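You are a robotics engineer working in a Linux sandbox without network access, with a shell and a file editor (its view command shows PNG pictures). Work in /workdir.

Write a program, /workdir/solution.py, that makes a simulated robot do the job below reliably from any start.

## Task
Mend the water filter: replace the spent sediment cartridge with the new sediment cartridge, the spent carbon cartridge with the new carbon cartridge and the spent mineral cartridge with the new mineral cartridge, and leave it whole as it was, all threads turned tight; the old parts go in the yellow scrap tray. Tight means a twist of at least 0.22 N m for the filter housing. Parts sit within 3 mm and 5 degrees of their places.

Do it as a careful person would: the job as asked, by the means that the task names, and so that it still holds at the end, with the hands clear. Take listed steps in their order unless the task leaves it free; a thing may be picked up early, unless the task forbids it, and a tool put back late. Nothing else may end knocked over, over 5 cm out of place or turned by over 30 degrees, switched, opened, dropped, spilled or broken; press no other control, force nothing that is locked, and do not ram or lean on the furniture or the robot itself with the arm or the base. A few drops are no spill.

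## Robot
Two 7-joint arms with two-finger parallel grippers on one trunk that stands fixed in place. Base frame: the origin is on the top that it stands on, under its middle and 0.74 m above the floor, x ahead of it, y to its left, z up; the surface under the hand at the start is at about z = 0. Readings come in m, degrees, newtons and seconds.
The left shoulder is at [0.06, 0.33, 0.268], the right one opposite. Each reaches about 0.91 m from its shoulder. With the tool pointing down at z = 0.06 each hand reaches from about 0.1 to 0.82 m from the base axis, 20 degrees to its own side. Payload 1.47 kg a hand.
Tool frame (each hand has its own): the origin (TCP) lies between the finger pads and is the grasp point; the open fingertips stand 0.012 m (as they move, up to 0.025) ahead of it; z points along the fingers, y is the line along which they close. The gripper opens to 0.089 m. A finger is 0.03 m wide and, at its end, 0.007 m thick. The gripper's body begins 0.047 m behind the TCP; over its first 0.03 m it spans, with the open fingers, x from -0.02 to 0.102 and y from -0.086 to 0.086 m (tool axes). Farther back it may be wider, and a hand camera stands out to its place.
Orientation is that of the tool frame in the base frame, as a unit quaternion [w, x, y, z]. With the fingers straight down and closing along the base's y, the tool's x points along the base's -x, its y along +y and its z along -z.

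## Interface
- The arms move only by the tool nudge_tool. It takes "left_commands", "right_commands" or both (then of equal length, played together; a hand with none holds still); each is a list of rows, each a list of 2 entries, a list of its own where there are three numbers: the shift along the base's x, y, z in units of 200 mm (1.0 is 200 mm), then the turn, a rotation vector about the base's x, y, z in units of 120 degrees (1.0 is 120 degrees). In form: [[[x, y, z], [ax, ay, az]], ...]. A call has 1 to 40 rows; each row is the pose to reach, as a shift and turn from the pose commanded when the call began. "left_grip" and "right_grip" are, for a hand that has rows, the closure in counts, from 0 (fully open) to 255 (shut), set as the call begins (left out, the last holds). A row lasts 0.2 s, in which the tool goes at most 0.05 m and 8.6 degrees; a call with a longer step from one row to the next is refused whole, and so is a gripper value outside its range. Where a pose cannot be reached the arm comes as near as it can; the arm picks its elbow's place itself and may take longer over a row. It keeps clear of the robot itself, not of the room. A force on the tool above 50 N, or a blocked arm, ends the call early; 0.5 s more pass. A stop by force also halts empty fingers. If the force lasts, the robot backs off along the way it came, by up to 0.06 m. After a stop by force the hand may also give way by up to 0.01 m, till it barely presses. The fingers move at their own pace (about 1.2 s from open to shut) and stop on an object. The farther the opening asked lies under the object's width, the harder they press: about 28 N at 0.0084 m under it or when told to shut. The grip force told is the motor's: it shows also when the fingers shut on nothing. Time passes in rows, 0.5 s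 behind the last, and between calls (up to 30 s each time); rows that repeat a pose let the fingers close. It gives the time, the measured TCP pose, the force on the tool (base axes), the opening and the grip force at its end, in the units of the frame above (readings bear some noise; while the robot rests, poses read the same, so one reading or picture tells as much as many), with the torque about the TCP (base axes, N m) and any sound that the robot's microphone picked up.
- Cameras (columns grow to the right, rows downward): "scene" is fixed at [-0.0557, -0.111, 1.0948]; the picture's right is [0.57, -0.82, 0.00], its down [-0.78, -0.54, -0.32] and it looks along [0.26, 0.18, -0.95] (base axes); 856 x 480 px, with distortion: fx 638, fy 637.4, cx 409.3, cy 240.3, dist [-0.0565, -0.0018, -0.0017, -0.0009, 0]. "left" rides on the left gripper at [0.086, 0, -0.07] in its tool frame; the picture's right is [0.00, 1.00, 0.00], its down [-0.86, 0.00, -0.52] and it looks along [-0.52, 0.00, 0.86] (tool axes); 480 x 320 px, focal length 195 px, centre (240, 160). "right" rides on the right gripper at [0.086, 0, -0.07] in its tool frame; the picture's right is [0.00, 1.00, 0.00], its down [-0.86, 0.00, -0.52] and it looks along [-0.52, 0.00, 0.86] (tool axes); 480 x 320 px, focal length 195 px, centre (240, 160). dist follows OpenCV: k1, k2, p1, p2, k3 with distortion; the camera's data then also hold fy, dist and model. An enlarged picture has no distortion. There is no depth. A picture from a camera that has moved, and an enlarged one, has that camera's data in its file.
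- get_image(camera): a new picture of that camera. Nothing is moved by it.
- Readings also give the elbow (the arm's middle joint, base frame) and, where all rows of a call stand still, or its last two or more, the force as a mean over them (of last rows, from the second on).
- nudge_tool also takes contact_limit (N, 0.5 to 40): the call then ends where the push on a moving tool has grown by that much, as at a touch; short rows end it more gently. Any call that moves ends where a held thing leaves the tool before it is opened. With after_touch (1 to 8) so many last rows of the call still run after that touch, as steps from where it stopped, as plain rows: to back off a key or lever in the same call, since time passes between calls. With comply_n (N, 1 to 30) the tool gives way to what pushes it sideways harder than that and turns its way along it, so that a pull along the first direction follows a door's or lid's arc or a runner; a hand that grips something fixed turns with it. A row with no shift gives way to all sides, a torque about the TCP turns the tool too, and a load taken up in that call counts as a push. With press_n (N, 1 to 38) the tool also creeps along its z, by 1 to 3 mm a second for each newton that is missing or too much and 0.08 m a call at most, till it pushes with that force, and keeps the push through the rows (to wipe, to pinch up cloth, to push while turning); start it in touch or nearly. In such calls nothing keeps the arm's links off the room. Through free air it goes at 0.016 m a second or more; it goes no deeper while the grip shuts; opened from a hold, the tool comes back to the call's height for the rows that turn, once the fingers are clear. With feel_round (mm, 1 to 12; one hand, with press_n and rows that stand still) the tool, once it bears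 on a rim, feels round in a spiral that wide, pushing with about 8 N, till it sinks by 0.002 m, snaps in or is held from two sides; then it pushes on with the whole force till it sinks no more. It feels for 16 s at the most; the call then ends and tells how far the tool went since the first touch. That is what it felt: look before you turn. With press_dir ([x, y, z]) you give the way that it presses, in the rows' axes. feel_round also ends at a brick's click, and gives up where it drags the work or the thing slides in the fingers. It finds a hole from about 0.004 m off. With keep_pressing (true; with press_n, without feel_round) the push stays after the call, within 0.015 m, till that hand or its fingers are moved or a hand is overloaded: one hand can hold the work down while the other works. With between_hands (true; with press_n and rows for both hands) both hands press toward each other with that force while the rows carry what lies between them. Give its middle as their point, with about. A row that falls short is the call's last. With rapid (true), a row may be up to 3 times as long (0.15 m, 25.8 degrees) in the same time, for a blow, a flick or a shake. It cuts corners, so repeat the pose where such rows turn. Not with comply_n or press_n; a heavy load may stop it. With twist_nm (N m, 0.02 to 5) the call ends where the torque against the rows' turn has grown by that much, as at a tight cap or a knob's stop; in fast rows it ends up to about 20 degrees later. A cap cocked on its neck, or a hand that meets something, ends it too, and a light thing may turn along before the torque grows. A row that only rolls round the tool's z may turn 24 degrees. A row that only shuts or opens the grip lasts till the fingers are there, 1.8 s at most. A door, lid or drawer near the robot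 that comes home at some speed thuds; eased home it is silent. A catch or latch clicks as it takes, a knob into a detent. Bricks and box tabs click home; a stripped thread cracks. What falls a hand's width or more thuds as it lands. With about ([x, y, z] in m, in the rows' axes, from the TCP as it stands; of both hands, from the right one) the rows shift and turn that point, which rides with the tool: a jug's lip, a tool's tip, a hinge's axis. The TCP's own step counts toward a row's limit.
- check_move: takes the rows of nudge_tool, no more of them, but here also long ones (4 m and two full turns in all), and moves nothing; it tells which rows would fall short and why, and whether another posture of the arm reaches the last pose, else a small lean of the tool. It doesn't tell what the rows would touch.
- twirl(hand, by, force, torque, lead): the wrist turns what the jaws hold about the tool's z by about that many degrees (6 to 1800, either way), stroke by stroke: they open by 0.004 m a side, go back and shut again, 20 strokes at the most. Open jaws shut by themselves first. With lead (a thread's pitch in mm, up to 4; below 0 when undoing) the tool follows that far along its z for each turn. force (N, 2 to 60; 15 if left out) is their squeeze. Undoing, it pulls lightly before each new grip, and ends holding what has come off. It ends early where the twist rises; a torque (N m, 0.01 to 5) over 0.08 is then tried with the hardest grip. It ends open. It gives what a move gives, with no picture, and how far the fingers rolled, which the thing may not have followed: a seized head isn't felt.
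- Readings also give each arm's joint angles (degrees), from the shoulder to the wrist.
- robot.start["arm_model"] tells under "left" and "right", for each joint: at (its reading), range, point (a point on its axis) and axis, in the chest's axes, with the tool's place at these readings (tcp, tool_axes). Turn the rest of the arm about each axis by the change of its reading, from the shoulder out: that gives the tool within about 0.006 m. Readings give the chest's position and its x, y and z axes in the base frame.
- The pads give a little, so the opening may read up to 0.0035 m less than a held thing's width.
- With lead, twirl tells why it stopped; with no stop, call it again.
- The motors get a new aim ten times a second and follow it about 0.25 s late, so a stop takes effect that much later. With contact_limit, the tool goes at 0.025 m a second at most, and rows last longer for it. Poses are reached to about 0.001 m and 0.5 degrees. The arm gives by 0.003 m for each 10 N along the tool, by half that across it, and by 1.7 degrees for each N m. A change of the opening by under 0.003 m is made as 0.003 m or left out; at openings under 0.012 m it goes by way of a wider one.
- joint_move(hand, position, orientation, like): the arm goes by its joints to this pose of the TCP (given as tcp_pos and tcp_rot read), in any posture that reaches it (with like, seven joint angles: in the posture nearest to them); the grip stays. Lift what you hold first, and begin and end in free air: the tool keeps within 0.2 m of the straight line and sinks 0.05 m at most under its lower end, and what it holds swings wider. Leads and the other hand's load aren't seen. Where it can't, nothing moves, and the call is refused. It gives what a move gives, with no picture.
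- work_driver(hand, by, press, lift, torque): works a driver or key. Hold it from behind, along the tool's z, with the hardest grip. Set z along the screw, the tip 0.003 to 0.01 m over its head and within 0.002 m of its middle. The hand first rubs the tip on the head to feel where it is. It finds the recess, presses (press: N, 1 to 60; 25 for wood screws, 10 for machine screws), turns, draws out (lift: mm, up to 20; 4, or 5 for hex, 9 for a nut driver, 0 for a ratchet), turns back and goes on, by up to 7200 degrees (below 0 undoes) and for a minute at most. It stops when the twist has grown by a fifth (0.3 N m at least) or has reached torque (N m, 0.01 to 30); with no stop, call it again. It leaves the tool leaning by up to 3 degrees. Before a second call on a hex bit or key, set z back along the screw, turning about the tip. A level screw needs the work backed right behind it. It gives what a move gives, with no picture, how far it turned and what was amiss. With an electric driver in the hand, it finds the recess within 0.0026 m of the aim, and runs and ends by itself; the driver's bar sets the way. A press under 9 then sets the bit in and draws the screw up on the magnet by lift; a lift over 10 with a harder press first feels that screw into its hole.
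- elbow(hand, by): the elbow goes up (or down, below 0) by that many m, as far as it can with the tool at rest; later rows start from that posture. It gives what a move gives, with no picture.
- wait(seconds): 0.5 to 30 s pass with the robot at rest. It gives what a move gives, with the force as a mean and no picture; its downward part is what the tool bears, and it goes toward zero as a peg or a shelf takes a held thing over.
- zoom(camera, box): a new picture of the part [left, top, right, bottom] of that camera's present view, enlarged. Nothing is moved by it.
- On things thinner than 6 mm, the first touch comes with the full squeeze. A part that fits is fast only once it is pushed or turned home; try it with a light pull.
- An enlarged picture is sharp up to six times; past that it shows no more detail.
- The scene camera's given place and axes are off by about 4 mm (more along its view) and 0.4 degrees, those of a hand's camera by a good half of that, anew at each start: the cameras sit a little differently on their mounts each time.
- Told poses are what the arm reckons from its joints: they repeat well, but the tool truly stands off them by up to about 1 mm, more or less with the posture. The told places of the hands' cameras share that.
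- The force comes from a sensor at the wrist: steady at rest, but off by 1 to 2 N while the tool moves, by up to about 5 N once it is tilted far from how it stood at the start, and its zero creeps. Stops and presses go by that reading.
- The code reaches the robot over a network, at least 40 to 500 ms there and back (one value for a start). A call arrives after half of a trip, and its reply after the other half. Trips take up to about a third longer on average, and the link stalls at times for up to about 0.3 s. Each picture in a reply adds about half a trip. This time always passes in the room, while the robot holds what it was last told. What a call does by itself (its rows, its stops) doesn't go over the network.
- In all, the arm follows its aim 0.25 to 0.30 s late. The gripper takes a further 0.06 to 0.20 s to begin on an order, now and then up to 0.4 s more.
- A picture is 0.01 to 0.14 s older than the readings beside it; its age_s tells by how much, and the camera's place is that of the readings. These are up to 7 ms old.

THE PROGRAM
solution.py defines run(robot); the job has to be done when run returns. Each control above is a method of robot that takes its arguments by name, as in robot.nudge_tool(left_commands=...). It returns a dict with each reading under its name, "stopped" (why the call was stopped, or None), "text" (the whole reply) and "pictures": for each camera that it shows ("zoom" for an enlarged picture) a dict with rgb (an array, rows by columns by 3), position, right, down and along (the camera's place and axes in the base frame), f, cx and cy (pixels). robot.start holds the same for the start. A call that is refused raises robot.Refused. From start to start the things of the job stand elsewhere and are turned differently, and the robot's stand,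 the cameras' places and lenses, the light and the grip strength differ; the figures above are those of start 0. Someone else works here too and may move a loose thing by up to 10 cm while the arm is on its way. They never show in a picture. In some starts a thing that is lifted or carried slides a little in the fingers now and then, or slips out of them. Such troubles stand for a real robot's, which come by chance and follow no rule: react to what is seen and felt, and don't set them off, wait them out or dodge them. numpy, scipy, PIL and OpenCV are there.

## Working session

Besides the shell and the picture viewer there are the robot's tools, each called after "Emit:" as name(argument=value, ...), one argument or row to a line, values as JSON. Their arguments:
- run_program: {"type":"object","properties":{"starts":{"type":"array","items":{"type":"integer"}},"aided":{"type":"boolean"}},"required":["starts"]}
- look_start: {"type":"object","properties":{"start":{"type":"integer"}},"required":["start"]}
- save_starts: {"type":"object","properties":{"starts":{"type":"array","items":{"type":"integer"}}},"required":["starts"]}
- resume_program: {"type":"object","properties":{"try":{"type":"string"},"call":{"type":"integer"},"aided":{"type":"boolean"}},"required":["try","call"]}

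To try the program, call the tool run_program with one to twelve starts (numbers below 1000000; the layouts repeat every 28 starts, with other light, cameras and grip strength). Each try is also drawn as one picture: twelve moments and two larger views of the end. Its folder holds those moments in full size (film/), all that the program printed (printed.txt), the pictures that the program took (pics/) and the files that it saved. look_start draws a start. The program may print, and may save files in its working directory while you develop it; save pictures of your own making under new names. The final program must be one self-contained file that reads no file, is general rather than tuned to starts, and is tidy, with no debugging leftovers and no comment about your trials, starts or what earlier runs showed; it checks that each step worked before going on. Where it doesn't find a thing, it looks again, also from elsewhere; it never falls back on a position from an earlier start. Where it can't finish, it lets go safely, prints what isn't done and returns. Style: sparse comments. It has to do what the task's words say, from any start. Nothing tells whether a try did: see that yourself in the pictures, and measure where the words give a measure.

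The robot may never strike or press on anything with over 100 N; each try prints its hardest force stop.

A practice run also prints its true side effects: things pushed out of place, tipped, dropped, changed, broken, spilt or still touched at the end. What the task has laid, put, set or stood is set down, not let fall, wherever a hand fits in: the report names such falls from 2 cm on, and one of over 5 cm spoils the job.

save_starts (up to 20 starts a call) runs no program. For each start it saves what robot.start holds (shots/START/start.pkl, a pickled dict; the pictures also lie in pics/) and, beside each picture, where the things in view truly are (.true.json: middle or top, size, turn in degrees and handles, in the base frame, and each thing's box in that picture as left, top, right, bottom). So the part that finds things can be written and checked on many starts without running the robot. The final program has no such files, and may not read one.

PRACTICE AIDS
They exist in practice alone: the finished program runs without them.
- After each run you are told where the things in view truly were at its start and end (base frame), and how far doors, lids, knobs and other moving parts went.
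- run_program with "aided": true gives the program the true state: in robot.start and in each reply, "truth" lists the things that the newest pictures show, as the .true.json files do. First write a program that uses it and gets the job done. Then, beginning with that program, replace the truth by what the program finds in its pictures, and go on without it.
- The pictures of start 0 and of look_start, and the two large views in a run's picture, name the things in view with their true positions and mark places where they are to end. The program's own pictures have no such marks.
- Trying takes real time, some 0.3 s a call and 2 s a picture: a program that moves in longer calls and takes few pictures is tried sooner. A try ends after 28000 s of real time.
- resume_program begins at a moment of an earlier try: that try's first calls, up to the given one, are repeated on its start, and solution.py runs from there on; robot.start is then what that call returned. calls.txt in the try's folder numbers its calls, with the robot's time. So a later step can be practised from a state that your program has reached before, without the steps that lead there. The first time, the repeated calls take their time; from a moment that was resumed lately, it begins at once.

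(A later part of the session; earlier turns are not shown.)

```bash
cd /workdir && sed -n 381,720p src/e_job.py
```

```text
                self.barred.append((hand, place))
                continue
            view = hand.look()
            shown = fit_hold(view, hand.pose, part.shape, hold)
            if shown != hold:
                hold, sure, first_top = shown, False, np.nan
                high += 0.02
            elif self.looks_free(view, goal):
                if self.set_down(hand, part, place, goal, first_top):
                    return self.release(hand, part, goal, sure)
                goals = list if goal.kind == "seat" else goals
        raise Failed(f"no place for the {part.name}")

    def looks_free(self, view, goal):
        if goal.kind == "seat" or abs(self.hand.pose.pitch) > 25.0 or goal.axis is not None:
            return True
        if goal.kind == "tray":
            return not self.follow_tray([view])
        if cover_votes([view], Grid.round(goal.xy, 0.035, 0.005).at(0.0))[0].mean() > 0.6:
            return True
        self.blocked.append(goal.xy)
        return False

    def follow_tray(self, views):
        """Whether the views show the tray in a new place; what is in it goes along."""
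        middle, angle = find_tray(views, Grid.round(self.tray[0], 0.28, 0.005))
        if tray_score(views, middle, angle) < max(0.3, tray_score(views, *self.tray) + 0.08):
            return False
        angle = self.tray[1] + wrap(2 * (angle - self.tray[1])) / 2
        for part in filter(self.scrapped, self.spent):
            a, b = self.in_tray_axes(part.xy)
            part.xy = middle + a * heading(angle) + b * heading(angle + 90.0)
        self.tray = middle, angle
        return True

    def set_down(self, hand, part, place, goal, first_top):
        """Lowers the part until it bears; an early touch counts only if it has slid that far in the fingers."""
        def bears():
            self.check_hold(hand, part)
            early = hand.pose.pos[2] - place.pos[2]
            if early < (0.004 if goal.kind == "seat" else 0.02):
                return True
            return abs(first_top - top_height(hand.look(HELD_BOX), hand.pose, part.shape) - early) < 0.004

        below = raised(place, -0.008 if goal.kind == "seat" else -0.018)
        hand.move(raised(hand.pose, -0.03))
        self.check_hold(hand, part)
        hand.feel_down(below, 4.0)
        if goal.kind != "seat":
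            if bears():
                return True
            self.blocked.append(goal.xy)
            return False
        self.check_hold(hand, part)
        if hand.pose.pos[2] > place.pos[2] + 0.002:
            hand.move(below, contact_limit=13.0)
        if bears():
            return True
        hand.play([hand.pose] * 5, press_n=10.0, feel_round=5.0, press_dir=[0.0, 0.0, -1.0])
        hand.pose = hand.measured()
        return bears()

    def release(self, hand, part, goal, sure):
        part.xy, part.foot, part.axis = goal.xy, goal.foot, goal.axis
        hand.grip(part.wide)
        self.held = None
        hand.move(at_height(hand.pose, part.top + LOOK_DROP))
        if not sure:
            raise Lost(part)
        self.spot(hand, part)
        part.seated = goal.kind == "seat" and dist(part.xy, goal.xy) < 0.005

    def make_room(self, part):
        """Moves a loose neighbour away from a lying part that no hand can take, or else rolls it into the open."""
        if part.axis is None:
            raise Failed(f"no way to take the {part.name}")
        for other in sorted(self.parts, key=lambda o: dist(o.xy, part.xy)):
            loose = other.axis is None and other.foot == 0.0 and beside(other.xy, part.post()) < 0.085
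            if loose and self.plan(other, self.table_goals(other, other.xy, other.shape.radius)):
                return self.carry(other, list, other.xy)
        self.roll_clear(part)

    def roll_clear(self, part):
        radius, options = part.shape.radius, []
        for sign in (1.0, -1.0):
            way = sign * heading(angle_of(part.axis) + 90.0)
            path = part.xy + np.outer(np.arange(0.0, 0.081, 0.02), way)
            room = self.free_room(path, part)
            for hand, back, along, turn, pitch in product(self.hands, (0.5 * radius, radius + 0.01), (-0.02, 0.0, 0.02),
                                                          range(0, 360, 45), (-20.0, 0.0, 25.0, 45.0)):
                xy = part.xy - back * way + along * part.axis[:2]
                tips = pose(*xy, part.top - 0.004, hand.usable_yaw(xy, angle_of(way) + turn), pitch)
                start = tips._replace(pos=tips.pos - turn_of(tips).apply([0.0, 0.0, 0.025]))
                end = start._replace(pos=start.pos + np.append(path[-1] - path[0], 0.0))
                score = min(self.rate(hand, part, p, part.foot, 0.0) for p in (start, end))
                if score > -np.inf and room[1:].min() > room[0] - 0.005:
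                    options.append((score + room[-1] + 0.3 * back - 0.2 * abs(along), hand, start, end))
        for _, hand, start, end in sorted(options, key=lambda option: -option[0])[:20]:
            self.use(hand)
            if self.reachable(hand, start, part.foot) and hand.travel(at_height(start, HOVER)):
                hand.grip(0.0)
                hand.feel_down(raised(start, 0.016 - 2 * radius), 4.0)
                hand.move(at_height(end, hand.pose.pos[2]), contact_limit=12.0)
                hand.move(at_height(hand.pose, HOVER))
                self.barred.append((hand, start))
                raise Lost(part)
        raise Failed(f"no way to take the {part.name}")

    # ------------------------------------------------------------ threads

    @staticmethod
    def stroke(hand):
        return sorted(hand.aim(hand.pose.pos, 0.0, twist).yaw for twist in (55.0, 305.0))

    def unscrew(self, hand, housing):
        i = self.housings.index(housing)
        if self.spent[i].stands_on(self.seats[i]):
            self.seats[i] = self.spent[i].xy = housing.xy
        low, high = self.stroke(hand)
        for count in range(1, 8):
            hand.roll(low, 0.068)
            hand.roll(high, 0.0)
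            self.check_hold(hand, housing)
            if count * (high - low) > THREAD_TURN:
                rest, load = hand.pose, hand.read("wrist_force")[2]
                hand.play([raised(rest, 0.005)] * 2)
                self.check_hold(hand, housing)
                if hand.measured().pos[2] > rest.pos[2] + 0.0035 and hand.read("wrist_force")[2] > load - 3.5:
                    housing.threaded = False
                    return
                hand.play([rest])
        raise Failed(f"the {housing.name} does not come off")

    def screw(self, housing, seat):
        hand = min(self.hands, key=lambda h: h.strain(h.aim(seat, THREAD_Z, 180.0)) + 0.02 * h.radius(seat) - 0.003 * (h is self.hand))
        self.use(hand)
        grasp = hand.aim(seat, THREAD_Z + THREAD_RISE / 2, 180.0 + 125.0 * hand.side)
        if not self.reach_round(hand, housing, grasp):
            return
        low, high = self.stroke(hand)
        force, torque = hand.read("wrist_force"), hand.read("ft_torque")[2]
        turned, twist, limit = 0.0, 0.0, 2 * THREAD_TURN
        housing.threaded = True
        for _ in range(60):
            if hand.pose.yaw < low + 25.0:
                hand.roll(high, 0.068)
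            start = hand.pose.yaw
            if turned < 30.0:
                hand.roll(start - 45.0, 0.0, step=8.0, twist_nm=0.3)
            elif turned < THREAD_TURN - 10.0 and twist < 0.15:
                hand.roll(max(low, start - THREAD_TURN + turned), 0.0, twist_nm=0.3)
            else:
                # The filter stands loose on the table, so the hand gives way to side forces while it tightens.
                give = np.clip(0.00015 * (hand.read("wrist_force") - force) * [1.0, 1.0, 0.0], -0.0015, 0.0015)
                hand.roll(start - np.clip((TIGHT + 0.07 - twist) / 0.025, 1.5, 15.0), 0.0, step=4.0, shift=give)
            self.check_hold(hand, housing)
            turned, twist = turned + start - hand.pose.yaw, hand.read("ft_torque")[2] - torque
            if twist > 0.15:
                limit = min(limit, turned + (6.0 if twist > SNUG else 25.0))
            if twist > TIGHT or turned > limit:
                break
        housing.foot = DECK
        hand.grip(housing.wide)
        hand.move(at_height(hand.pose, housing.top + LOOK_DROP))
        self.spot(hand, housing)
        housing.tight = twist > SNUG and dist(housing.xy, seat) < 0.006 and turned > 0.5 * THREAD_TURN

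    # ------------------------------------------------------------ finding things again

    def go_over(self, xy, z, twist):
        """Brings the better placed hand as near over the place as it comes with ease; False if it does not."""
        hand = min(self.hands, key=lambda h: h.radius(xy) - 0.5 * min(h.side_room, 0.3) - 0.05 * (h is self.hand))
        self.use(hand)
        for least in (0.3, 0.38, 0.46):
            over = hand.column + np.clip(hand.radius(xy), least, 0.52) * heading(hand.bearing(xy))
            goal = hand.aim(np.maximum(over, (0.14, self.wall + 0.17)), z, twist)
            if hand.strain(goal) < np.inf and hand.travel(goal):
                return True
        return False

    def views_over(self, xy):
        views = []
        if self.go_over(xy, 0.33, 80.0):
            for twist in (80.0, 180.0, 280.0):
                self.hand.roll(self.hand.aim(self.hand.pose.pos, 0.0, twist).yaw, FULL_GAP)
                views.append(self.hand.look())
        return views

    def study(self, shape, xy, foot, axis):
        """Looks at a lying part from beyond both of its ends; its place, level and axis, or None if it is none."""
        centre, views = np.append(xy, foot + shape.radius), []
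        for sign in (1.0, -1.0):
            if self.go_over(xy + sign * 0.12 * heading(angle_of(axis)), 0.28, 180.0):
                hand = self.hand
                twist = hand.side * (angle_of(xy - hand.pose.pos[:2]) - hand.bearing(hand.pose.pos)) % 360.0
                hand.roll(hand.aim(hand.pose.pos, 0.0, np.clip(twist, 35.0, 325.0)).yaw, FULL_GAP)
                u, v = np.clip(hand.look().project(centre)[0], (90, 60), (390, 260)).astype(int).tolist()
                views.append(hand.look([u - 90, v - 60, u + 90, v + 60]))
        score, centre, axis = fit_lying(views, centre, axis, shape) if views else (0.0, centre, axis)
        if score < 0.33:
            return None
        xy, foot = centre[:2], centre[2] - shape.radius
        if abs(axis[2]) < 0.12 and foot < self.level(xy) + 0.007:
            foot, axis = self.level(xy), lying_axes([angle_of(axis)])[0]
        return xy, foot, axis

    def covered(self, part):
        return part.shape is CARTRIDGE and any(h.stands_on(part.xy) and not h.missing for h in self.housings)

    def candidates(self, views, near, part):
        """Score, place, level and axis of whatever in the views could be this part, best first."""
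        shape, found = part.shape, []
        twins = [o for o in self.parts if o is not part and o.shape is shape and not o.missing]

        def consider(score, xy, foot, axis, colour):
            if all(beside(xy, o.post()) > 0.0 for o in twins) and self.map.value(self.clutter_gap, xy)[0] > -0.02:
                found.append((score - unlike(colour, part.colour) * (shape is CARTRIDGE), xy, foot, axis))

        for level in (0.0, DECK + THREAD_RISE * (shape is HOUSING)):
            for score, xy, colour in find_upright(views, Grid.round(near, 0.26, 0.002), shape, level):
                if score > 0.6 and (self.level(xy) == DECK) == (level > 0.0):
                    consider(score, xy, max(level, self.level(xy)), None, colour)
        if all(score < 0.95 for score, *_ in found):
            places, posts = Grid.round(near, 0.26, 0.004).xy.reshape(-1, 2), self.posts(part)
            places = np.array([[*xy, self.level(xy)] for xy in places[self.map.value(self.clutter_gap, places) > -0.015]])
            for score, centre, axis, colour in find_lying(views, self.views, places, shape):
                core = centre + np.outer(np.linspace(-0.025, 0.025, 5), axis)
                if score > 0.4 and clearance(core, posts) > shape.radius - 0.015:
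                    consider(score, centre[:2], centre[2] - shape.radius, axis, colour)
        return sorted((c for c in found if c[0] > 0.4), key=lambda c: -c[0])

    def search(self, part, views):
        """Looks for the part round its last place, and then over the whole table."""
        others = np.array(list(product((0.2, 0.42), np.arange(self.wall + 0.2, 0.55, 0.22))))
        for i, near in enumerate([part.xy, *sorted(others, key=lambda xy: dist(xy, part.xy))]):
            views = self.views_over(near) if i else views
            for _, xy, foot, axis in self.candidates(views, near, part)[:3] if views else []:
                place = (xy, foot, None) if axis is None else self.study(part.shape, xy, foot, axis)
                if place:
                    (part.xy, part.foot, part.axis), part.missing = place, False
                    return
        if part not in self.spent:
            raise Failed(f"cannot find the {part.name}")

    def follow_filter(self, views):
        """Where the views show the filter in a new place, the seats and what stands on them go along."""
        capped = [i for i, housing in enumerate(self.housings) if housing.threaded]
        found = find_upright(views, Grid.round(self.seats[1], 0.26, 0.002), HOUSING, DECK)[:len(capped)]
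        caps = sorted((xy for score, xy, _ in found if score > 0.6), key=lambda xy: xy @ (self.seats[2] - self.seats[0]))
        if len(caps) < max(2, len(capped)):
            return
        step, first = np.polyfit(capped, caps, 1)
        seats = [first + i * step for i in range(len(STAGES))]
        if abs(np.linalg.norm(step) - SEAT_SPACING) < 0.005 and max(map(dist, seats, self.seats)) > 0.007:
            for part, xy in [(p, new) for p in self.parts for old, new in zip(self.seats, seats) if p.stands_on(old)]:
                part.xy = xy
            self.seats = seats
            self.map_filter()

    def recover(self, lost):
        """Clears the hand, checks the filter and a cartridge on its open seat, and finds the part again."""
        hand = self.hand
        hand.play([hand.pose], gap=lost.wide)
        hand.move(at_height(hand.pose, max(HOVER, hand.pose.pos[2])), step=0.02)
        views = self.views_over(self.seats[1])
        self.follow_filter(views)
        for part in self.new:
            if views and part.seated and not self.covered(part):
                found = find_upright(views, Grid.round(part.xy, 0.05, 0.002), CARTRIDGE, DECK)
                part.seated = any(score > 0.6 and dist(xy, part.xy) < 0.007 for score, xy, _ in found)
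        if not lost.threaded:
            lost.missing, lost.seated, self.blocked = True, False, []
            views = self.views_over(lost.xy)
            if views:
                self.follow_tray(views)
            self.search(lost, views)

    # ------------------------------------------------------------ the steps

    def step(self, i):
        """Does the next thing that this stage needs; False once it needs nothing."""
        housing, spent, new, seat = self.housings[i], self.spent[i], self.new[i], self.seats[i]
        closed = housing.stands_on(seat)
        if closed and not new.seated:
            self.carry(housing, list, seat)
        elif not (spent.missing or self.scrapped(spent)):
            self.carry(spent, lambda: self.tray_goals(spent), self.tray[0])
        elif not new.seated:
            self.carry(new, lambda: [Goal("seat", seat, DECK)], seat)
        elif not closed or (housing.threaded and not housing.tight):
            self.carry(housing, lambda: [Goal("seat", seat, DECK + THREAD_RISE)], seat)
        elif not housing.tight:
            self.screw(housing, seat)
        else:
            return False
        return True

    def mend(self, i):
        for _ in range(36):
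            try:
                if not self.step(i):
                    return
            except Lost as lost:
                self.recover(*lost.args)
        raise Failed(f"the {STAGES[i]} stage keeps going wrong")

    def let_go(self):
        if self.held is not None:
            self.hand.feel_down(at_height(self.hand.pose, 0.03), 4.0)
            self.hand.grip(self.held.wide)
        for hand in self.hands:
            hand.rest()

    def undone(self):
        if not self.parts:
            return ["no cartridge is replaced"]
        return ([f"the {part.name} is not in the tray" for part in self.spent if part.missing or not self.scrapped(part)]
                + [f"the {part.name} is not in its place" for part in self.new if not part.seated]
                + [f"the {part.name} is not tightened on a new cartridge" for part in self.housings if not part.tight])


def run(robot):
    job = Job(robot)
    try:
        job.survey()
        for i in range(len(STAGES)):
            job.mend(i)
    except (Failed, robot.Refused) as reason:
        print("Stopped:", reason)
    job.let_go()
    print("Not done: " + "; ".join(job.undone()) if job.undone() else "The filter is mended.")
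```

```bash
cd /workdir && cat src/z_dev.py src/z_drop.py ev.sh t21.py t32.py t37.py; ls runs | tail -30
```

```text
# ================= DEV
import pickle, traceback, time
LOG=open('log.txt','w')
def log(*a): print(*a,file=LOG,flush=True)
class Spy:
    def __init__(s,robot):
        s.r=robot; s.shots=[]; s.job=None; s.elbow=0; s.count=0; s.tag=''; s.t=0; s.drops=[]
    def __getattr__(s,k):
        if k in('nudge_tool','joint_move'): return lambda **kw: s.move(k,kw)
        if k in('get_image','zoom'): return lambda **kw: s.shot(k,kw)
        return getattr(s.r,k)
    def shot(s,k,kw):
        r=getattr(s.r,k)(**kw); p=dict(list(r['pictures'].values())[0]); h=getattr(s.job,kw['camera'])
        tag='/'.join(f.name for f in traceback.extract_stack()[-7:-3] if f.name not in('run','mend','_run','look','wrapped'))
        p.update(hand=h.name,tag=tag,pose=tuple(h.pose),gap=h.gap,truth=r.get('truth',[]),offset=h.lens.offset.copy(),table=h.lens.table,time=s.t); s.shots.append(p)
        log('  shot',len(s.shots)-1,tag); return r
    def move(s,f,kw):
        h=kw.get('hand') or ('left' if 'left_commands' in kw else 'right')
        try: r=getattr(s.r,f)(**kw)
        except s.r.Refused as e: log('REFUSED',f,h,np.round(kw.get('position',0),3),np.round(kw.get('like',0)),e); raise
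        s.elbow=min(s.elbow,r['right_elbow'][1]); s.t=r['time_s']
        extra=[l for l in r['text'].split('\n') if not l.startswith(('left','right','time_s','chest','head pan','hand'))]
        log(f"  {r['time_s']} {h[0]} n={len(kw.get(h+'_commands',[]))} p={r[h+'_tcp_pos']} F={r[h+'_wrist_force']} Tz={r[h+'_ft_torque'][2]} g={r[h+'_finger_gap']} el={r[h+'_elbow'][1]} q={np.round(r[h+'_joint angles']).astype(int)}",{k:v for k,v in kw.items() if 'comm' not in k and f=='nudge_tool'} or '',r['stopped'] or '',' | '.join(extra)[:200])
        if r['stopped'] and ('left the tool' in r['stopped'] or 'blocked' in r['stopped']): print('EVENT',r['time_s'],h,'slip' if 'left the tool' in r['stopped'] else 'blocked',end='; ')
        return hook(s,f,h,kw,r)
def hook(s,f,h,kw,r): return r
def show(v):
    if isinstance(v,Part): return f'<{v.name} {np.round(v.xy,4)} {v.foot:.3f} {None if v.axis is None else v.axis.round(2)}>'
    if isinstance(v,Hand): return v.name
    if isinstance(v,(tuple,list)): return '('+','.join(show(x) for x in v[:4])+')'
    if isinstance(v,np.ndarray): return str(v.round(4))
    if isinstance(v,(float,np.floating)): return f'{v:.4f}'
    return type(v).__name__ if isinstance(v,(View,Grid,Job)) or callable(v) else str(v)
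def trace(owner,name):
    f=owner[name] if isinstance(owner,dict) else getattr(owner,name)
    def wrapped(*a,**k):
        t=time.process_time()
        try: out=f(*a,**k)
        except Exception as e: log(name.upper(),show(a[1:]),'raised',repr(e)[:60]); raise
        log(name.upper(),show(a[1:]),'->',show(out),f'{time.process_time()-t:.1f}s')
        if name=='fit_hold' and out!=a[3]: print('EVENT hold',np.round(out,3).tolist(),end='; ')
        return out
    owner.__setitem__(name,wrapped) if isinstance(owner,dict) else setattr(owner,name,wrapped)
for n in 'plan spot looks_free set_down release unscrew screw candidates search recover calibrate follow_filter study make_room roll_clear follow_tray'.split(): trace(Job,n)
for n in 'fit_top top_height find_tray find_seats fit_hold'.split(): trace(globals(),n)
trace(Hand,'feel_down')
_run=run; _init=Job.__init__
def run(robot):
    spy=Spy(robot)
    def init(self,r): spy.job=self; _init(self,r)
    Job.__init__=init
    try: _run(spy)
    except Exception: print(traceback.format_exc()[-900:])
    finally:
        print('elbow',spy.elbow,'time',spy.t); pickle.dump(spy.shots,open('shots.pkl','wb'))

# ---- practice: let things fall on purpose, and spoil remembered places
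RNG=None; STATE={'n':0,'armed':False,'drops':0}
P_DROP,P_MOVE,P_BASE,T_MAX,SEED=0.6,0.1,0.05,1100,0
_swing=Hand.swing; _carry=Job.carry
def swing(self,goal):
    job=self.robot.job
    if job.held is not None and STATE['armed'] and self is job.hand:
        STATE['armed']=False; part=job.held
        f=np.clip(RNG.uniform(-0.1,1.2),0,1); a=self.pose
        mid=Pose(a.pos+(goal.pos-a.pos)*f,a.yaw+(goal.yaw-a.yaw)*f,a.pitch)
        if _swing(self,mid):
            d=(goal.pos-a.pos); d=d/np.linalg.norm(d)*RNG.choice([0,0.005,0.012,0.025])
            rows=[Pose(mid.pos+d*k,mid.yaw,mid.pitch) for k in (1,2,3,4)]
            self.play(rows,gap=self.gap+0.007); self.play([self.pose],gap=0.0)
            self.reply=dict(self.reply,stopped='the held thing left the tool'); STATE['drops']+=1
            log('DROPPED',part.name,mid.pos.round(3)); return False
    return _swing(self,goal)
def carry(self,part,goals,near):
    global RNG
    if RNG is None: RNG=np.random.default_rng(int(1e4*abs(self.robot.start['right_tcp_pos'][0]))+SEED)
    if self.robot.t>T_MAX: P=0
    else: P=1
    STATE['armed']=part.axis is None and RNG.random()<P*P_DROP and STATE.get('last') is not part
    if STATE['armed']: STATE['last']=part
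    if part.axis is None and part.foot==0 and RNG.random()<P*P_MOVE:
        part.xy=part.xy+RNG.uniform(0.02,0.1)*heading(RNG.uniform(0,360)); log('SPOILT',part.name)
    elif part.threaded and RNG.random()<P*P_BASE:
        d=RNG.uniform(0.02,0.06)*heading(RNG.uniform(0,360)); log('SPOILT base',d); print('base',end='; ')
        for p in [p for p in self.parts if any(p.stands_on(s) for s in self.seats)]: p.xy=p.xy+d
        self.seats=[s+d for s in self.seats]; self.map_filter()
    return _carry(self,part,goals,near)
_search=Job.search; _cand=Job.candidates; CASES=[]
def true_of(self,part,n):
    T=[t for s in self.robot.shots[-n:] for t in s['truth'] if 'centre' in t and (t['name']==part.name or 'housing' in t['name'] and 'housing' in part.name)]
    T=[t for t in T if not any(o is not part and o.shape is part.shape and dist(t['centre'][:2],o.xy)<0.01 and t['tilt']<3 for o in self.parts)]
    return T[-1] if T else None
def cand(self,views,near,part):
    F=_cand(self,views,near,part); t=true_of(self,part,len(views)); n=len(self.robot.shots)
    CASES.append(dict(shots=list(range(n-len(views),n)),part=self.parts.index(part),parts=[dict(vars(p),shape=p.shape is HOUSING) for p in self.parts],seats=list(self.seats),tray=tuple(self.tray),truth=t,low=near,high=near))
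    pickle.dump(CASES,open('cases.pkl','wb')); return F
def search(self,part,views):
    n=len(self.robot.shots)-len(views)
    try: _search(self,part,views)
    finally:
        t=true_of(self,part,len(self.robot.shots)-n)
        ok=bool(t and not part.missing and dist(part.xy,t['centre'][:2])<0.008 and (part.axis is None)==(abs(t['tilt']-90)>70))
        log('TRUTH',t)
        if not ok or part.axis is not None: print(round(self.robot.t),part.name[:9],t and round(t['tilt']),'ok' if ok else f"BAD {t and t['centre']} {part.missing}",end='; ')
Hand.swing=swing; Job.carry=carry; Job.candidates=cand; Job.search=search
#!/bin/bash
# ev.sh run from to
grep -n "^[A-Z]\|left the tool" runs/$1/log.txt | grep -v "FIT_TOP\|TOP_H\|CALIB\|FIND_\|FOLLOW.*\(None\|False\)\|LOOKS.*True\|RECOVER\|SEARCH\|PLAN.*None 0\|:SPOT.*None 0\|RELEASE\|MAKE_R" | sed -E 's/<<run_path>[^>]*>//; s/\(0.02[0-9]+,0.1[0-9]+,0.01[0-9]+,\([0-9.,]+\)\),?//; s/(PLAN \(<[^>]*>).*(\) -> )/\1\2/; s/\(View,View,View\),//; s/([0-9]\.[0-9]{3})[0-9]/\1/g; s/\.000([,)])/\1/g; s/ +/ /g; s/ cartridge//; s/ [0-9.]+s$//' | awk -F: -v a=${2:-0} -v b=${3:-99999} '$1>=a && $1<=b' | cut -c1-${4:-200}
from t9 import *
import sys
S=shots('runs/'+sys.argv[1]); ix=[int(a) for a in sys.argv[2:]]
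sheet([S[i]['rgb'] for i in ix],'pics/a.png',3,420,ix)
from t22 import *
from t30 import survey_views
START=pickle.load(open(sorted(glob.glob('shots/*/start.pkl'))[0],'rb'))
class R:
    start=START
    class Refused(Exception): pass
    def check_move(s,**k): return {'text':''}
def job_for(run):
    V=survey_views(run); j=Job(R()); j.look_round=lambda h,st: j.views.extend(V if h is j.left and st is STATIONS else [])
    for h in j.hands: h.move=lambda *a,**k:True; h.rest=lambda:None
    j.views_over=lambda xy:[]
    j.survey(); return j
def load(j,c):
    for p,d in zip(j.parts,c['parts']):
        for k,v in d.items():
            if k not in('shape','top','wide'): setattr(p,k,v)
    j.seats=c['seats']; j.tray=c['tray']; return j.parts[c['part']]
if __name__=='__main__':
  J={}
  for run,k,c,S in cases(sys.argv[1]):
    if len(c['shots'])>3: continue
    if run not in J: J[run]=job_for(run)
    j=J[run]; part=load(j,c); V=[mk2(S[i]) for i in c['shots']]; t=c['truth']; t0=time.time()
    F=j.candidates(V,(c['low']+c['high'])/2,part)
    good=lambda f:t and dist(f[1],t['centre'][:2])<0.012 and (f[3] is None)==(abs(t['tilt']-90)>70)
    g=max([f[0] for f in F if good(f)],default=-1); b=max([f for f in F if not good(f) and not (t and dist(f[1],t['centre'][:2])<0.03 and f[3] is not None and t['tilt']>20)],key=lambda f:f[0],default=(-1,np.zeros(2),0,None))
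    if not t or t['tilt']%180==0: continue
    print(run[14:],k,part.name[:12],t and t['tilt'],f'{g:.2f} / {b[0]:.2f}',b[1].round(2),'' if g>max(b[0],0.4) else 'BAD',f'{time.time()-t0:.0f}s',end=' ')
    G=[f for f in F if good(f)]
    if G:
        _,part.xy,part.foot,part.axis=G[0]; part.missing=False
        if abs(part.axis[2])<0.15: part.foot=j.level(part.xy); part.axis=lying_axes([angle_of(part.axis)])[0]
        t0=time.time(); goals=(lambda:j.tray_goals(part)) if part in j.spent else list; j.barred=[]
        for r,ch in enumerate(j.choices(part,goals,part.xy,False)):
            pl=j.plan(part,ch)
            if pl: print('rank',r,pl[0].name,'pitch',round(pl[1].pitch),np.round(pl[2],3),end=' '); break
        else:
            j.carry=lambda o,*a:print('move',o.name,end=' ')
            for h in j.hands: h.travel=lambda p,h=h:print('roll',h.name,p.pos.round(2),round(p.pitch),end=' ') or 1/0
            try: j.make_room(part)
            except Exception as e: print(repr(e)[:20],end=' ')
        print(f'{time.time()-t0:.0f}s',end='')
    print()
from t9 import *
import sys,re
from t30 import survey_views
def vec(s): return np.array(s.split(),float)
def studies(pat):
  for run in sorted(glob.glob(pat)):
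    L=open(run+'/log.txt').read().split('\n'); S=None; ks=[]
    for i,l in enumerate(L):
        if l.startswith('  shot') and l.endswith('study'): ks.append(int(l.split()[1]))
        if l.startswith('CANDIDATES'): cand=l
        if l.startswith('STUDY'):
            S=S or shots(run); k,ks=ks,[]
            m=re.search(r'\)\),\[(.*?)\],(\S+?),\[(.*?)\]\) ->',l); sh=HOUSING if '0.1220' in l else CARTRIDGE
            name=re.search(r'<(.*?) \[',cand)[1]
            c=np.append(vec(m[1]),float(m[2])+sh.radius); a=vec(m[3])
            T=[t for j in k for t in S[j]['truth'] if 'centre' in t and (t['name']==name or 'housing' in t['name'] and 'housing' in name) and dist(t['centre'],c)<0.04 and 20<t['tilt']<160]
            yield run,k,S,sh,name,c,a,T[-1] if T else None
if __name__=='__main__':
  last=None; tr=[]; fa=[]
  for run,k,S,sh,name,c,a,t in studies(sys.argv[1]):
    if not k or (last is not None and dist(last,c)<0.006): continue
    last=c; V=[mk2(S[j]) for j in k[1::2]]
    sc,c2,a2=fit_lying(V,c,a,sh)
    each=[outline_score([v],c2[None],a2[None],sh)[0] for v in V]
    print(run[14:],k[0],name[:10],'T' if t else 'false',f'{sc:.2f}',np.round(each,2),c2.round(3),f'slope {a2[2]:.2f}',t and f"err {1000*dist(t['centre'],c2):.0f} tilt {t['tilt']}")
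020_start106
020_start107
020_start108
020_start109
020_start110
020_start111
021_start100
021_start108
021_start111
021_start112
021_start113
021_start114
021_start115
021_start116
021_start117
021_start118
021_start119
021_start120
022_start100
022_start121
022_start122
022_start123
022_start124
022_start125
022_start126
022_start127
022_start128
022_start129
022_start130
022_start131
```

```bash
cd /workdir && for r in runs/022_*; do echo "$r: $(tr '\n' ' ' < $r/printed.txt | cut -c1-420)"; done; grep -c ROLL_CLEAR runs/022_*/log.txt; cat t22.py t30.py | head -60
```

```text
runs/022_start100: Stopped: cannot see the filter Not done: no cartridge is replaced elbow -0.3339 time 66.4 
runs/022_start121: Stopped: cannot see the filter Not done: no cartridge is replaced elbow -0.335 time 72.1 
runs/022_start122: 151 sediment  90 ok; 221 spent sed 90 ok; 300 spent sed 90 ok; 609 sediment  90 ok; 888 spent car 90 ok; 1089 new carbo 90 ok; EVENT hold [-88.665, 0.072, -0.015]; 1181 new carbo 90 ok; The filter is mended. elbow -0.478 time 1549.9 
runs/022_start123: 147 sediment  90 ok; 203 spent sed 90 ok; 293 spent sed 90 ok; 354 spent sed 90 ok; 413 spent sed 90 ok; 471 spent sed 90 ok; 532 spent sed 90 ok; 604 spent sed 90 ok; 660 new sedim 90 ok; EVENT hold [56.0, 0.086, 0.013]; 833 sediment  90 ok; 1030 new sedim 82 ok; The filter is mended. elbow -0.608 time 1563.3 
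runs/022_start124: 502 sediment  35 BAD [0.289, 0.047, 0.165] True; Stopped: cannot find the sediment housing Not done: the spent sediment cartridge is not in the tray; the spent carbon cartridge is not in the tray; the spent mineral cartridge is not in the tray; the new sediment cartridge is not in its place; the new carbon cartridge is not in its place; the new mineral cartridge is not in its place; the sediment housing is not tighte
runs/022_start125: 165 sediment  90 ok; 270 new sedim 90 ok; 335 new sedim 90 ok; 407 new sedim 90 ok; Stopped: no way to take the new sediment cartridge Not done: the spent carbon cartridge is not in the tray; the spent mineral cartridge is not in the tray; the new sediment cartridge is not in its place; the new carbon cartridge is not in its place; the new mineral cartridge is not in its place; the sediment housing is not tightened o
runs/022_start126: 181 spent sed 90 BAD [0.467, 0.122, 0.02] False; Stopped: no way to take the spent sediment cartridge Not done: the spent sediment cartridge is not in the tray; the spent carbon cartridge is not in the tray; the spent mineral cartridge is not in the tray; the new sediment cartridge is not in its place; the new carbon cartridge is not in its place; the new mineral cartridge is not in its place; the sediment housing is
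runs/022_start127: 140 sediment  90 ok; 203 spent sed 90 ok; EVENT hold [-84.0, 0.078, -0.013]; EVENT hold [-123.0, 0.112, -0.007]; Stopped: no place for the spent sediment cartridge Not done: the spent sediment cartridge is not in the tray; the spent carbon cartridge is not in the tray; the spent mineral cartridge is not in the tray; the new sediment cartridge is not in its place; the new carbon cartridge is not in its place; the new 
runs/022_start128: Stopped: cannot see the filter Not done: no cartridge is replaced elbow -0.5081 time 67.5 
runs/022_start129: 147 sediment  90 BAD [0.094, 0.06, 0.029] False; 213 spent sed 0 BAD [0.325, -0.035, 0.202] False; 274 spent sed 0 BAD [0.325, -0.035, 0.202] False; 333 spent sed 0 BAD [0.325, -0.035, 0.202] False; 414 spent sed 0 BAD [0.325, -0.035, 0.202] False; 475 spent sed 0 BAD [0.325, -0.035, 0.202] False; 548 spent sed 0 BAD [0.325, -0.035, 0.202] False; 623 spent sed 0 BAD [0.325, -0.035, 0.202] False; 680 spent sed 0 BAD [
runs/022_start130: 207 new sedim 111 ok; EVENT hold [49.538, 0.114, 0.023]; 285 new sedim 90 ok; EVENT 356.1 left slip; 397 new sedim 90 ok; EVENT 485.4 left slip; 592 sediment  90 ok; 815 carbon ho 90 ok; 943 new carbo 90 BAD [-0.188, 0.376, -0.72] False; 1225 new carbo 90 BAD [-0.188, 0.376, -0.72] False; Stopped: no way to take the new carbon cartridge Not done: the spent mineral cartridge is not in the tray; the new carbon cartridg
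runs/022_start131: 171 sediment  90 BAD [0.477, 0.179, 0.029] False; 277 new sedim 90 ok; 349 new carbo 90 ok; 418 new sedim 90 ok; 486 new sedim 90 ok; 557 new sedim 90 ok; 626 new sedim 90 ok; 696 new sedim 90 ok; 768 new sedim 90 ok; 838 new sedim 90 ok; 908 new sedim 90 ok; 981 new sedim 90 ok; 1050 new sedim 90 ok; 1120 new sedim 90 ok; 1194 new sedim 90 ok; 1269 new sedim 90 ok; 1339 new sedim 90 ok; 1408 new sedim 90 ok; 1480 ne
runs/022_start100/log.txt:0
runs/022_start121/log.txt:0
runs/022_start122/log.txt:0
runs/022_start123/log.txt:5
runs/022_start124/log.txt:0
runs/022_start125/log.txt:3
runs/022_start126/log.txt:1
runs/022_start127/log.txt:0
runs/022_start128/log.txt:0
runs/022_start129/log.txt:0
runs/022_start130/log.txt:2
runs/022_start131/log.txt:32
from t9 import *
import sys
def cases(pat='runs/019_start*'):
    for run in sorted(glob.glob(pat)):
        try: C=pickle.load(open(run+'/cases.pkl','rb'))
        except Exception: continue
        S=shots(run)
        for k,c in enumerate(C): yield run,k,c,S
if __name__=='__main__':
  ims=[];lab=[]
  for run,k,c,S in cases(sys.argv[1]):
    t=c['truth']; n=c['parts'][c['part']]['name']
    print(run[9:],k,n[:12],t and (t['centre'],t['tilt']),len(c['shots']),end=' | ')
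    if t and t['tilt']>20 and t['tilt']<160:
        V=[mk2(S[i]) for i in c['shots']]; cen=np.array(t['centre'])
        g=Grid.round(cen[:2],0.15,0.0012)
        v=max(V,key=lambda v:v.project(g.at(cen[2]))[1].mean()+v.project(cen[None])[1].mean())
        ims.append(v.sample(v.rgb,g.at(cen[2]))[0][::-1,::-1].copy()); lab.append(f'{run[14:]}/{k} {n[:9]} {t["tilt"]}')
  sheet(ims,'pics/a.png',6,None,lab)
from t9 import *
import sys,json,re
def survey_views(run):
    S=shots(run); S=[s for s in S if s['tag'].startswith('survey')]
    if 'offset' not in S[0]: A,T,V,mk=setup(run); return V
    lens={'left':Lens(),'right':Lens()}; V=[View(s,s['gap'],lens[s['hand']],turn_of(Pose(*s['pose']))) for s in S][:8]
    for l in lens.values(): l.table=table_hue([v for v in V if v.lens is l])
    return V
def true_new(run):
    st=int(run.split('start')[1])%28
    T={}
    for f in glob.glob(f'shots/{st}/pics/*.true.json')+glob.glob(f'shots/{st}/*.true.json'):
        J=json.load(open(f)); J=J if isinstance(J,list) else [v for v in J.values() if isinstance(v,list)][0]
        for t in J:
            if t['name'].startswith('new') and 'centre' in t: T[t['name']]=np.array(t['centre'][:2])
    return T
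if __name__=='__main__':
  fine=Grid(*TABLE_AREA,0.002)
  for run in RUNS+sorted(glob.glob('runs/020_*')):
    V=survey_views(run); F=find_upright(V,fine,CARTRIDGE,0.0); H=find_upright(V,fine,HOUSING,DECK)
    print(run[5:].replace('_start','/'),' '.join(f'{f[0]:.2f}{(stage_of(f[2]) or "-")[0]}' for f in F[:5]),'H',' '.join(f'{f[0]:.2f}' for f in H[:4]),find_seats(V,fine) is not None)
```

```bash
cd /workdir && grep -h REFUSED runs/02[012]_*/log.txt | sed -E 's/\[[^]]*\]//g' | sort | uniq -c | cut -c1-300; grep -n REFUSED runs/022_start129/log.txt | head -3 | cut -c1-200; n=$(grep -n REFUSED runs/022_start129/log.txt | head -1 | cut -d: -f1); sed -n "$((n-12)),$((n))p" runs/022_start129/log.txt | cut -c1-220; grep -c REFUSED runs/02[012]_*/log.txt | grep -v ':0'
```

```text
     56 REFUSED joint_move left   it found no way there; nothing moved
562:REFUSED joint_move left [0.131 0.121 0.25 ] [134. -43.   0. 165. -50. 102. 135.] it found no way there; nothing moved
563:REFUSED joint_move left [0.131 0.121 0.25 ] [120. -44.  12. 166. -46.  96. 129.] it found no way there; nothing moved
564:REFUSED joint_move left [0.131 0.121 0.25 ] [107. -48.  24. 167. -41.  89. 123.] it found no way there; nothing moved
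STUDY ((0.0215,0.1000,0.0160,(0.0212,0.0070)),[0.4281 0.0027],0.0000,[-0.8611  0.5047  0.0623]) -> ([0.4269 0.0043],0.0000,[-0.8548  0.519   0.    ]) 0.2s
SEARCH (<new sediment cartridge [0.4269 0.0043] 0.000 [-0.85  0.52  0.  ]>,(View,View,View)) -> None 12.5s
TRUTH {'name': 'new sediment cartridge', 'centre': [0.429, 0.003, 0.02], 'size': [0.043, 0.041, 0.1], 'yaw': -121.0, 'tilt': 90, 'foot_top_z': [-0.006, 0.047]}
RECOVER (<new sediment cartridge [0.4269 0.0043] 0.000 [-0.85  0.52  0.  ]>) -> None 12.8s
PLAN (<new sediment cartridge [0.4269 0.0043] 0.000 [-0.85  0.52  0.  ]>,()) -> None 0.0s
PLAN (<new sediment cartridge [0.4269 0.0043] 0.000 [-0.85  0.52  0.  ]>,((table,[0.4  0.22],0.0000,0.0108),(table,[0.14 0.12],0.0000,0.0129),(table,[0.34 0.24],0.0000,0.0148),(table,[0.18 0.08],0.0000,0.0174))) -> (left
  812.4 l n=0 p=[0.4269, 0.0047, 0.2296] F=[0.0, -0.2, -0.3] Tz=0.03 g=0.0888 el=0.3331 q=[  44  -10   -2  137  -11   29 -160]   
  814.1 l n=3 p=[0.4269, 0.0047, 0.2296] F=[0.0, -0.1, -0.4] Tz=0.03 g=0.0648 el=0.3331 q=[  44  -10   -2  137  -11   29 -160] {'left_grip': 69}  
  822.7 l n=8 p=[0.427, 0.0041, 0.0303] F=[0.2, -0.3, -0.3] Tz=0.03 g=0.0648 el=0.215 q=[  58   21  -23  140  -46   -7 -126] {'contact_limit': 5.0}  
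FEEL_DOWN (([0.4269 0.0043 0.0305],-31.2644,-25.0000),5.0000) -> 0.0000 0.0s
  824.7 l n=1 p=[0.4267, 0.0042, 0.0306] F=[0.0, 0.0, 0.7] Tz=0.01 g=0.0429 el=0.215 q=[  58   20  -23  140  -46   -7 -126] {'left_grip': 255}  
  827.5 l n=11 p=[0.4266, 0.0043, 0.2304] F=[0.0, -0.4, -0.6] Tz=0.04 g=0.0429 el=0.3279 q=[  39  -10    4  137   -8   29 -162]   
REFUSED joint_move left [0.131 0.121 0.25 ] [134. -43.   0. 165. -50. 102. 135.] it found no way there; nothing moved
runs/022_start122/log.txt:1
runs/022_start129/log.txt:52
runs/022_start130/log.txt:3
```

```bash
cd /workdir && grep -h REFUSED runs/022_start129/log.txt | awk '{print $4,$5,$6,$7}' | uniq -c | head -20; n=$(grep -n REFUSED runs/022_start129/log.txt | head -1 | cut -d: -f1); sed -n "$((n-6)),$((n+2))p" runs/022_start129/log.txt | cut -c1-200; sed -n "562,570p" runs/022_start130/log.txt | cut -c1-200
```

```text
      4 [0.131 0.121 0.25 ]
      4 [0.072 0.144 0.25 ]
      4 [0.172 0.083 0.25 ]
      4 [0.141 0.079 0.307] [
      3 [0.141 0.08 0.307] [
      1 [0.141 0.08 0.307] [-19.
      4 [0.14 0.079 0.307] [
      3 [0.401 0.219 0.307] [
      1 [0.401 0.219 0.307] [-11.
      1 [0.401 0.221 0.307] [
      1 [0.401 0.221 0.307] [-10.
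      1 [0.401 0.221 0.307] [-23.
      1 [0.401 0.221 0.307] [-41.
      4 [0.4 0.219 0.307] [
      4 [0.12 0.139 0.307] [
      1 [0.4 0.221 0.307] [
      1 [0.4 0.221 0.307] [-16.
      1 [0.4 0.221 0.307] [-30.
      1 [0.4 0.221 0.307] [-51.
      4 [0.121 0.139 0.307] [
  812.4 l n=0 p=[0.4269, 0.0047, 0.2296] F=[0.0, -0.2, -0.3] Tz=0.03 g=0.0888 el=0.3331 q=[  44  -10   -2  137  -11   29 -160]   
  814.1 l n=3 p=[0.4269, 0.0047, 0.2296] F=[0.0, -0.1, -0.4] Tz=0.03 g=0.0648 el=0.3331 q=[  44  -10   -2  137  -11   29 -160] {'left_grip': 69}  
  822.7 l n=8 p=[0.427, 0.0041, 0.0303] F=[0.2, -0.3, -0.3] Tz=0.03 g=0.0648 el=0.215 q=[  58   21  -23  140  -46   -7 -126] {'contact_limit': 5.0}  
FEEL_DOWN (([0.4269 0.0043 0.0305],-31.2644,-25.0000),5.0000) -> 0.0000 0.0s
  824.7 l n=1 p=[0.4267, 0.0042, 0.0306] F=[0.0, 0.0, 0.7] Tz=0.01 g=0.0429 el=0.215 q=[  58   20  -23  140  -46   -7 -126] {'left_grip': 255}  
  827.5 l n=11 p=[0.4266, 0.0043, 0.2304] F=[0.0, -0.4, -0.6] Tz=0.04 g=0.0429 el=0.3279 q=[  39  -10    4  137   -8   29 -162]   
REFUSED joint_move left [0.131 0.121 0.25 ] [134. -43.   0. 165. -50. 102. 135.] it found no way there; nothing moved
REFUSED joint_move left [0.131 0.121 0.25 ] [120. -44.  12. 166. -46.  96. 129.] it found no way there; nothing moved
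REFUSED joint_move left [0.131 0.121 0.25 ] [107. -48.  24. 167. -41.  89. 123.] it found no way there; nothing moved
  720.4 l n=1 p=[0.3195, 0.0795, 0.148] F=[0.4, -0.1, -0.8] Tz=0.02 g=0.0804 el=0.3691 q=[ 69 -16 -24 146  -8  49 -83] {'left_grip': 26}  
  722.0 l n=5 p=[0.3195, 0.0795, 0.2299] F=[0.2, 0.1, -0.9] Tz=0.01 g=0.0804 el=0.4 q=[ 68 -23 -21 137  -9  64 -82]   
  shot 106 screw/spot
FIT_TOP ([0.3196 0.0808],0.1520,(0.0290,0.1220,0.0100,(0.0285))) -> (0.7670,[0.3188 0.0806]) 0.0s
SPOT (left,<sediment housing [0.3188 0.0806] 0.030 None>) -> None 0.0s
SCREW (<sediment housing [0.3188 0.0806] 0.030 None>,[0.3188 0.08  ]) -> None 0.1s
PLAN (<carbon housing [ 0.318 -0.018] 0.030 None>,()) -> None 0.0s
PLAN (<carbon housing [ 0.318 -0.018] 0.030 None>,((table,[ 0.16 -0.02],0.0000,0.0103),(table,[0.16 0.04],0.0000,0.0108),(table,[ 0.14 -0.08],0.0000,0.0113),(table,[ 0.14 -0.14],0.0000,0.0155))) -> (l
  725.1 l n=0 p=[0.3178, -0.0184, 0.2298] F=[0.4, 0.2, -0.9] Tz=0.0 g=0.0804 el=0.3158 q=[ 54  -7  -1 124   0  63   1]   
```

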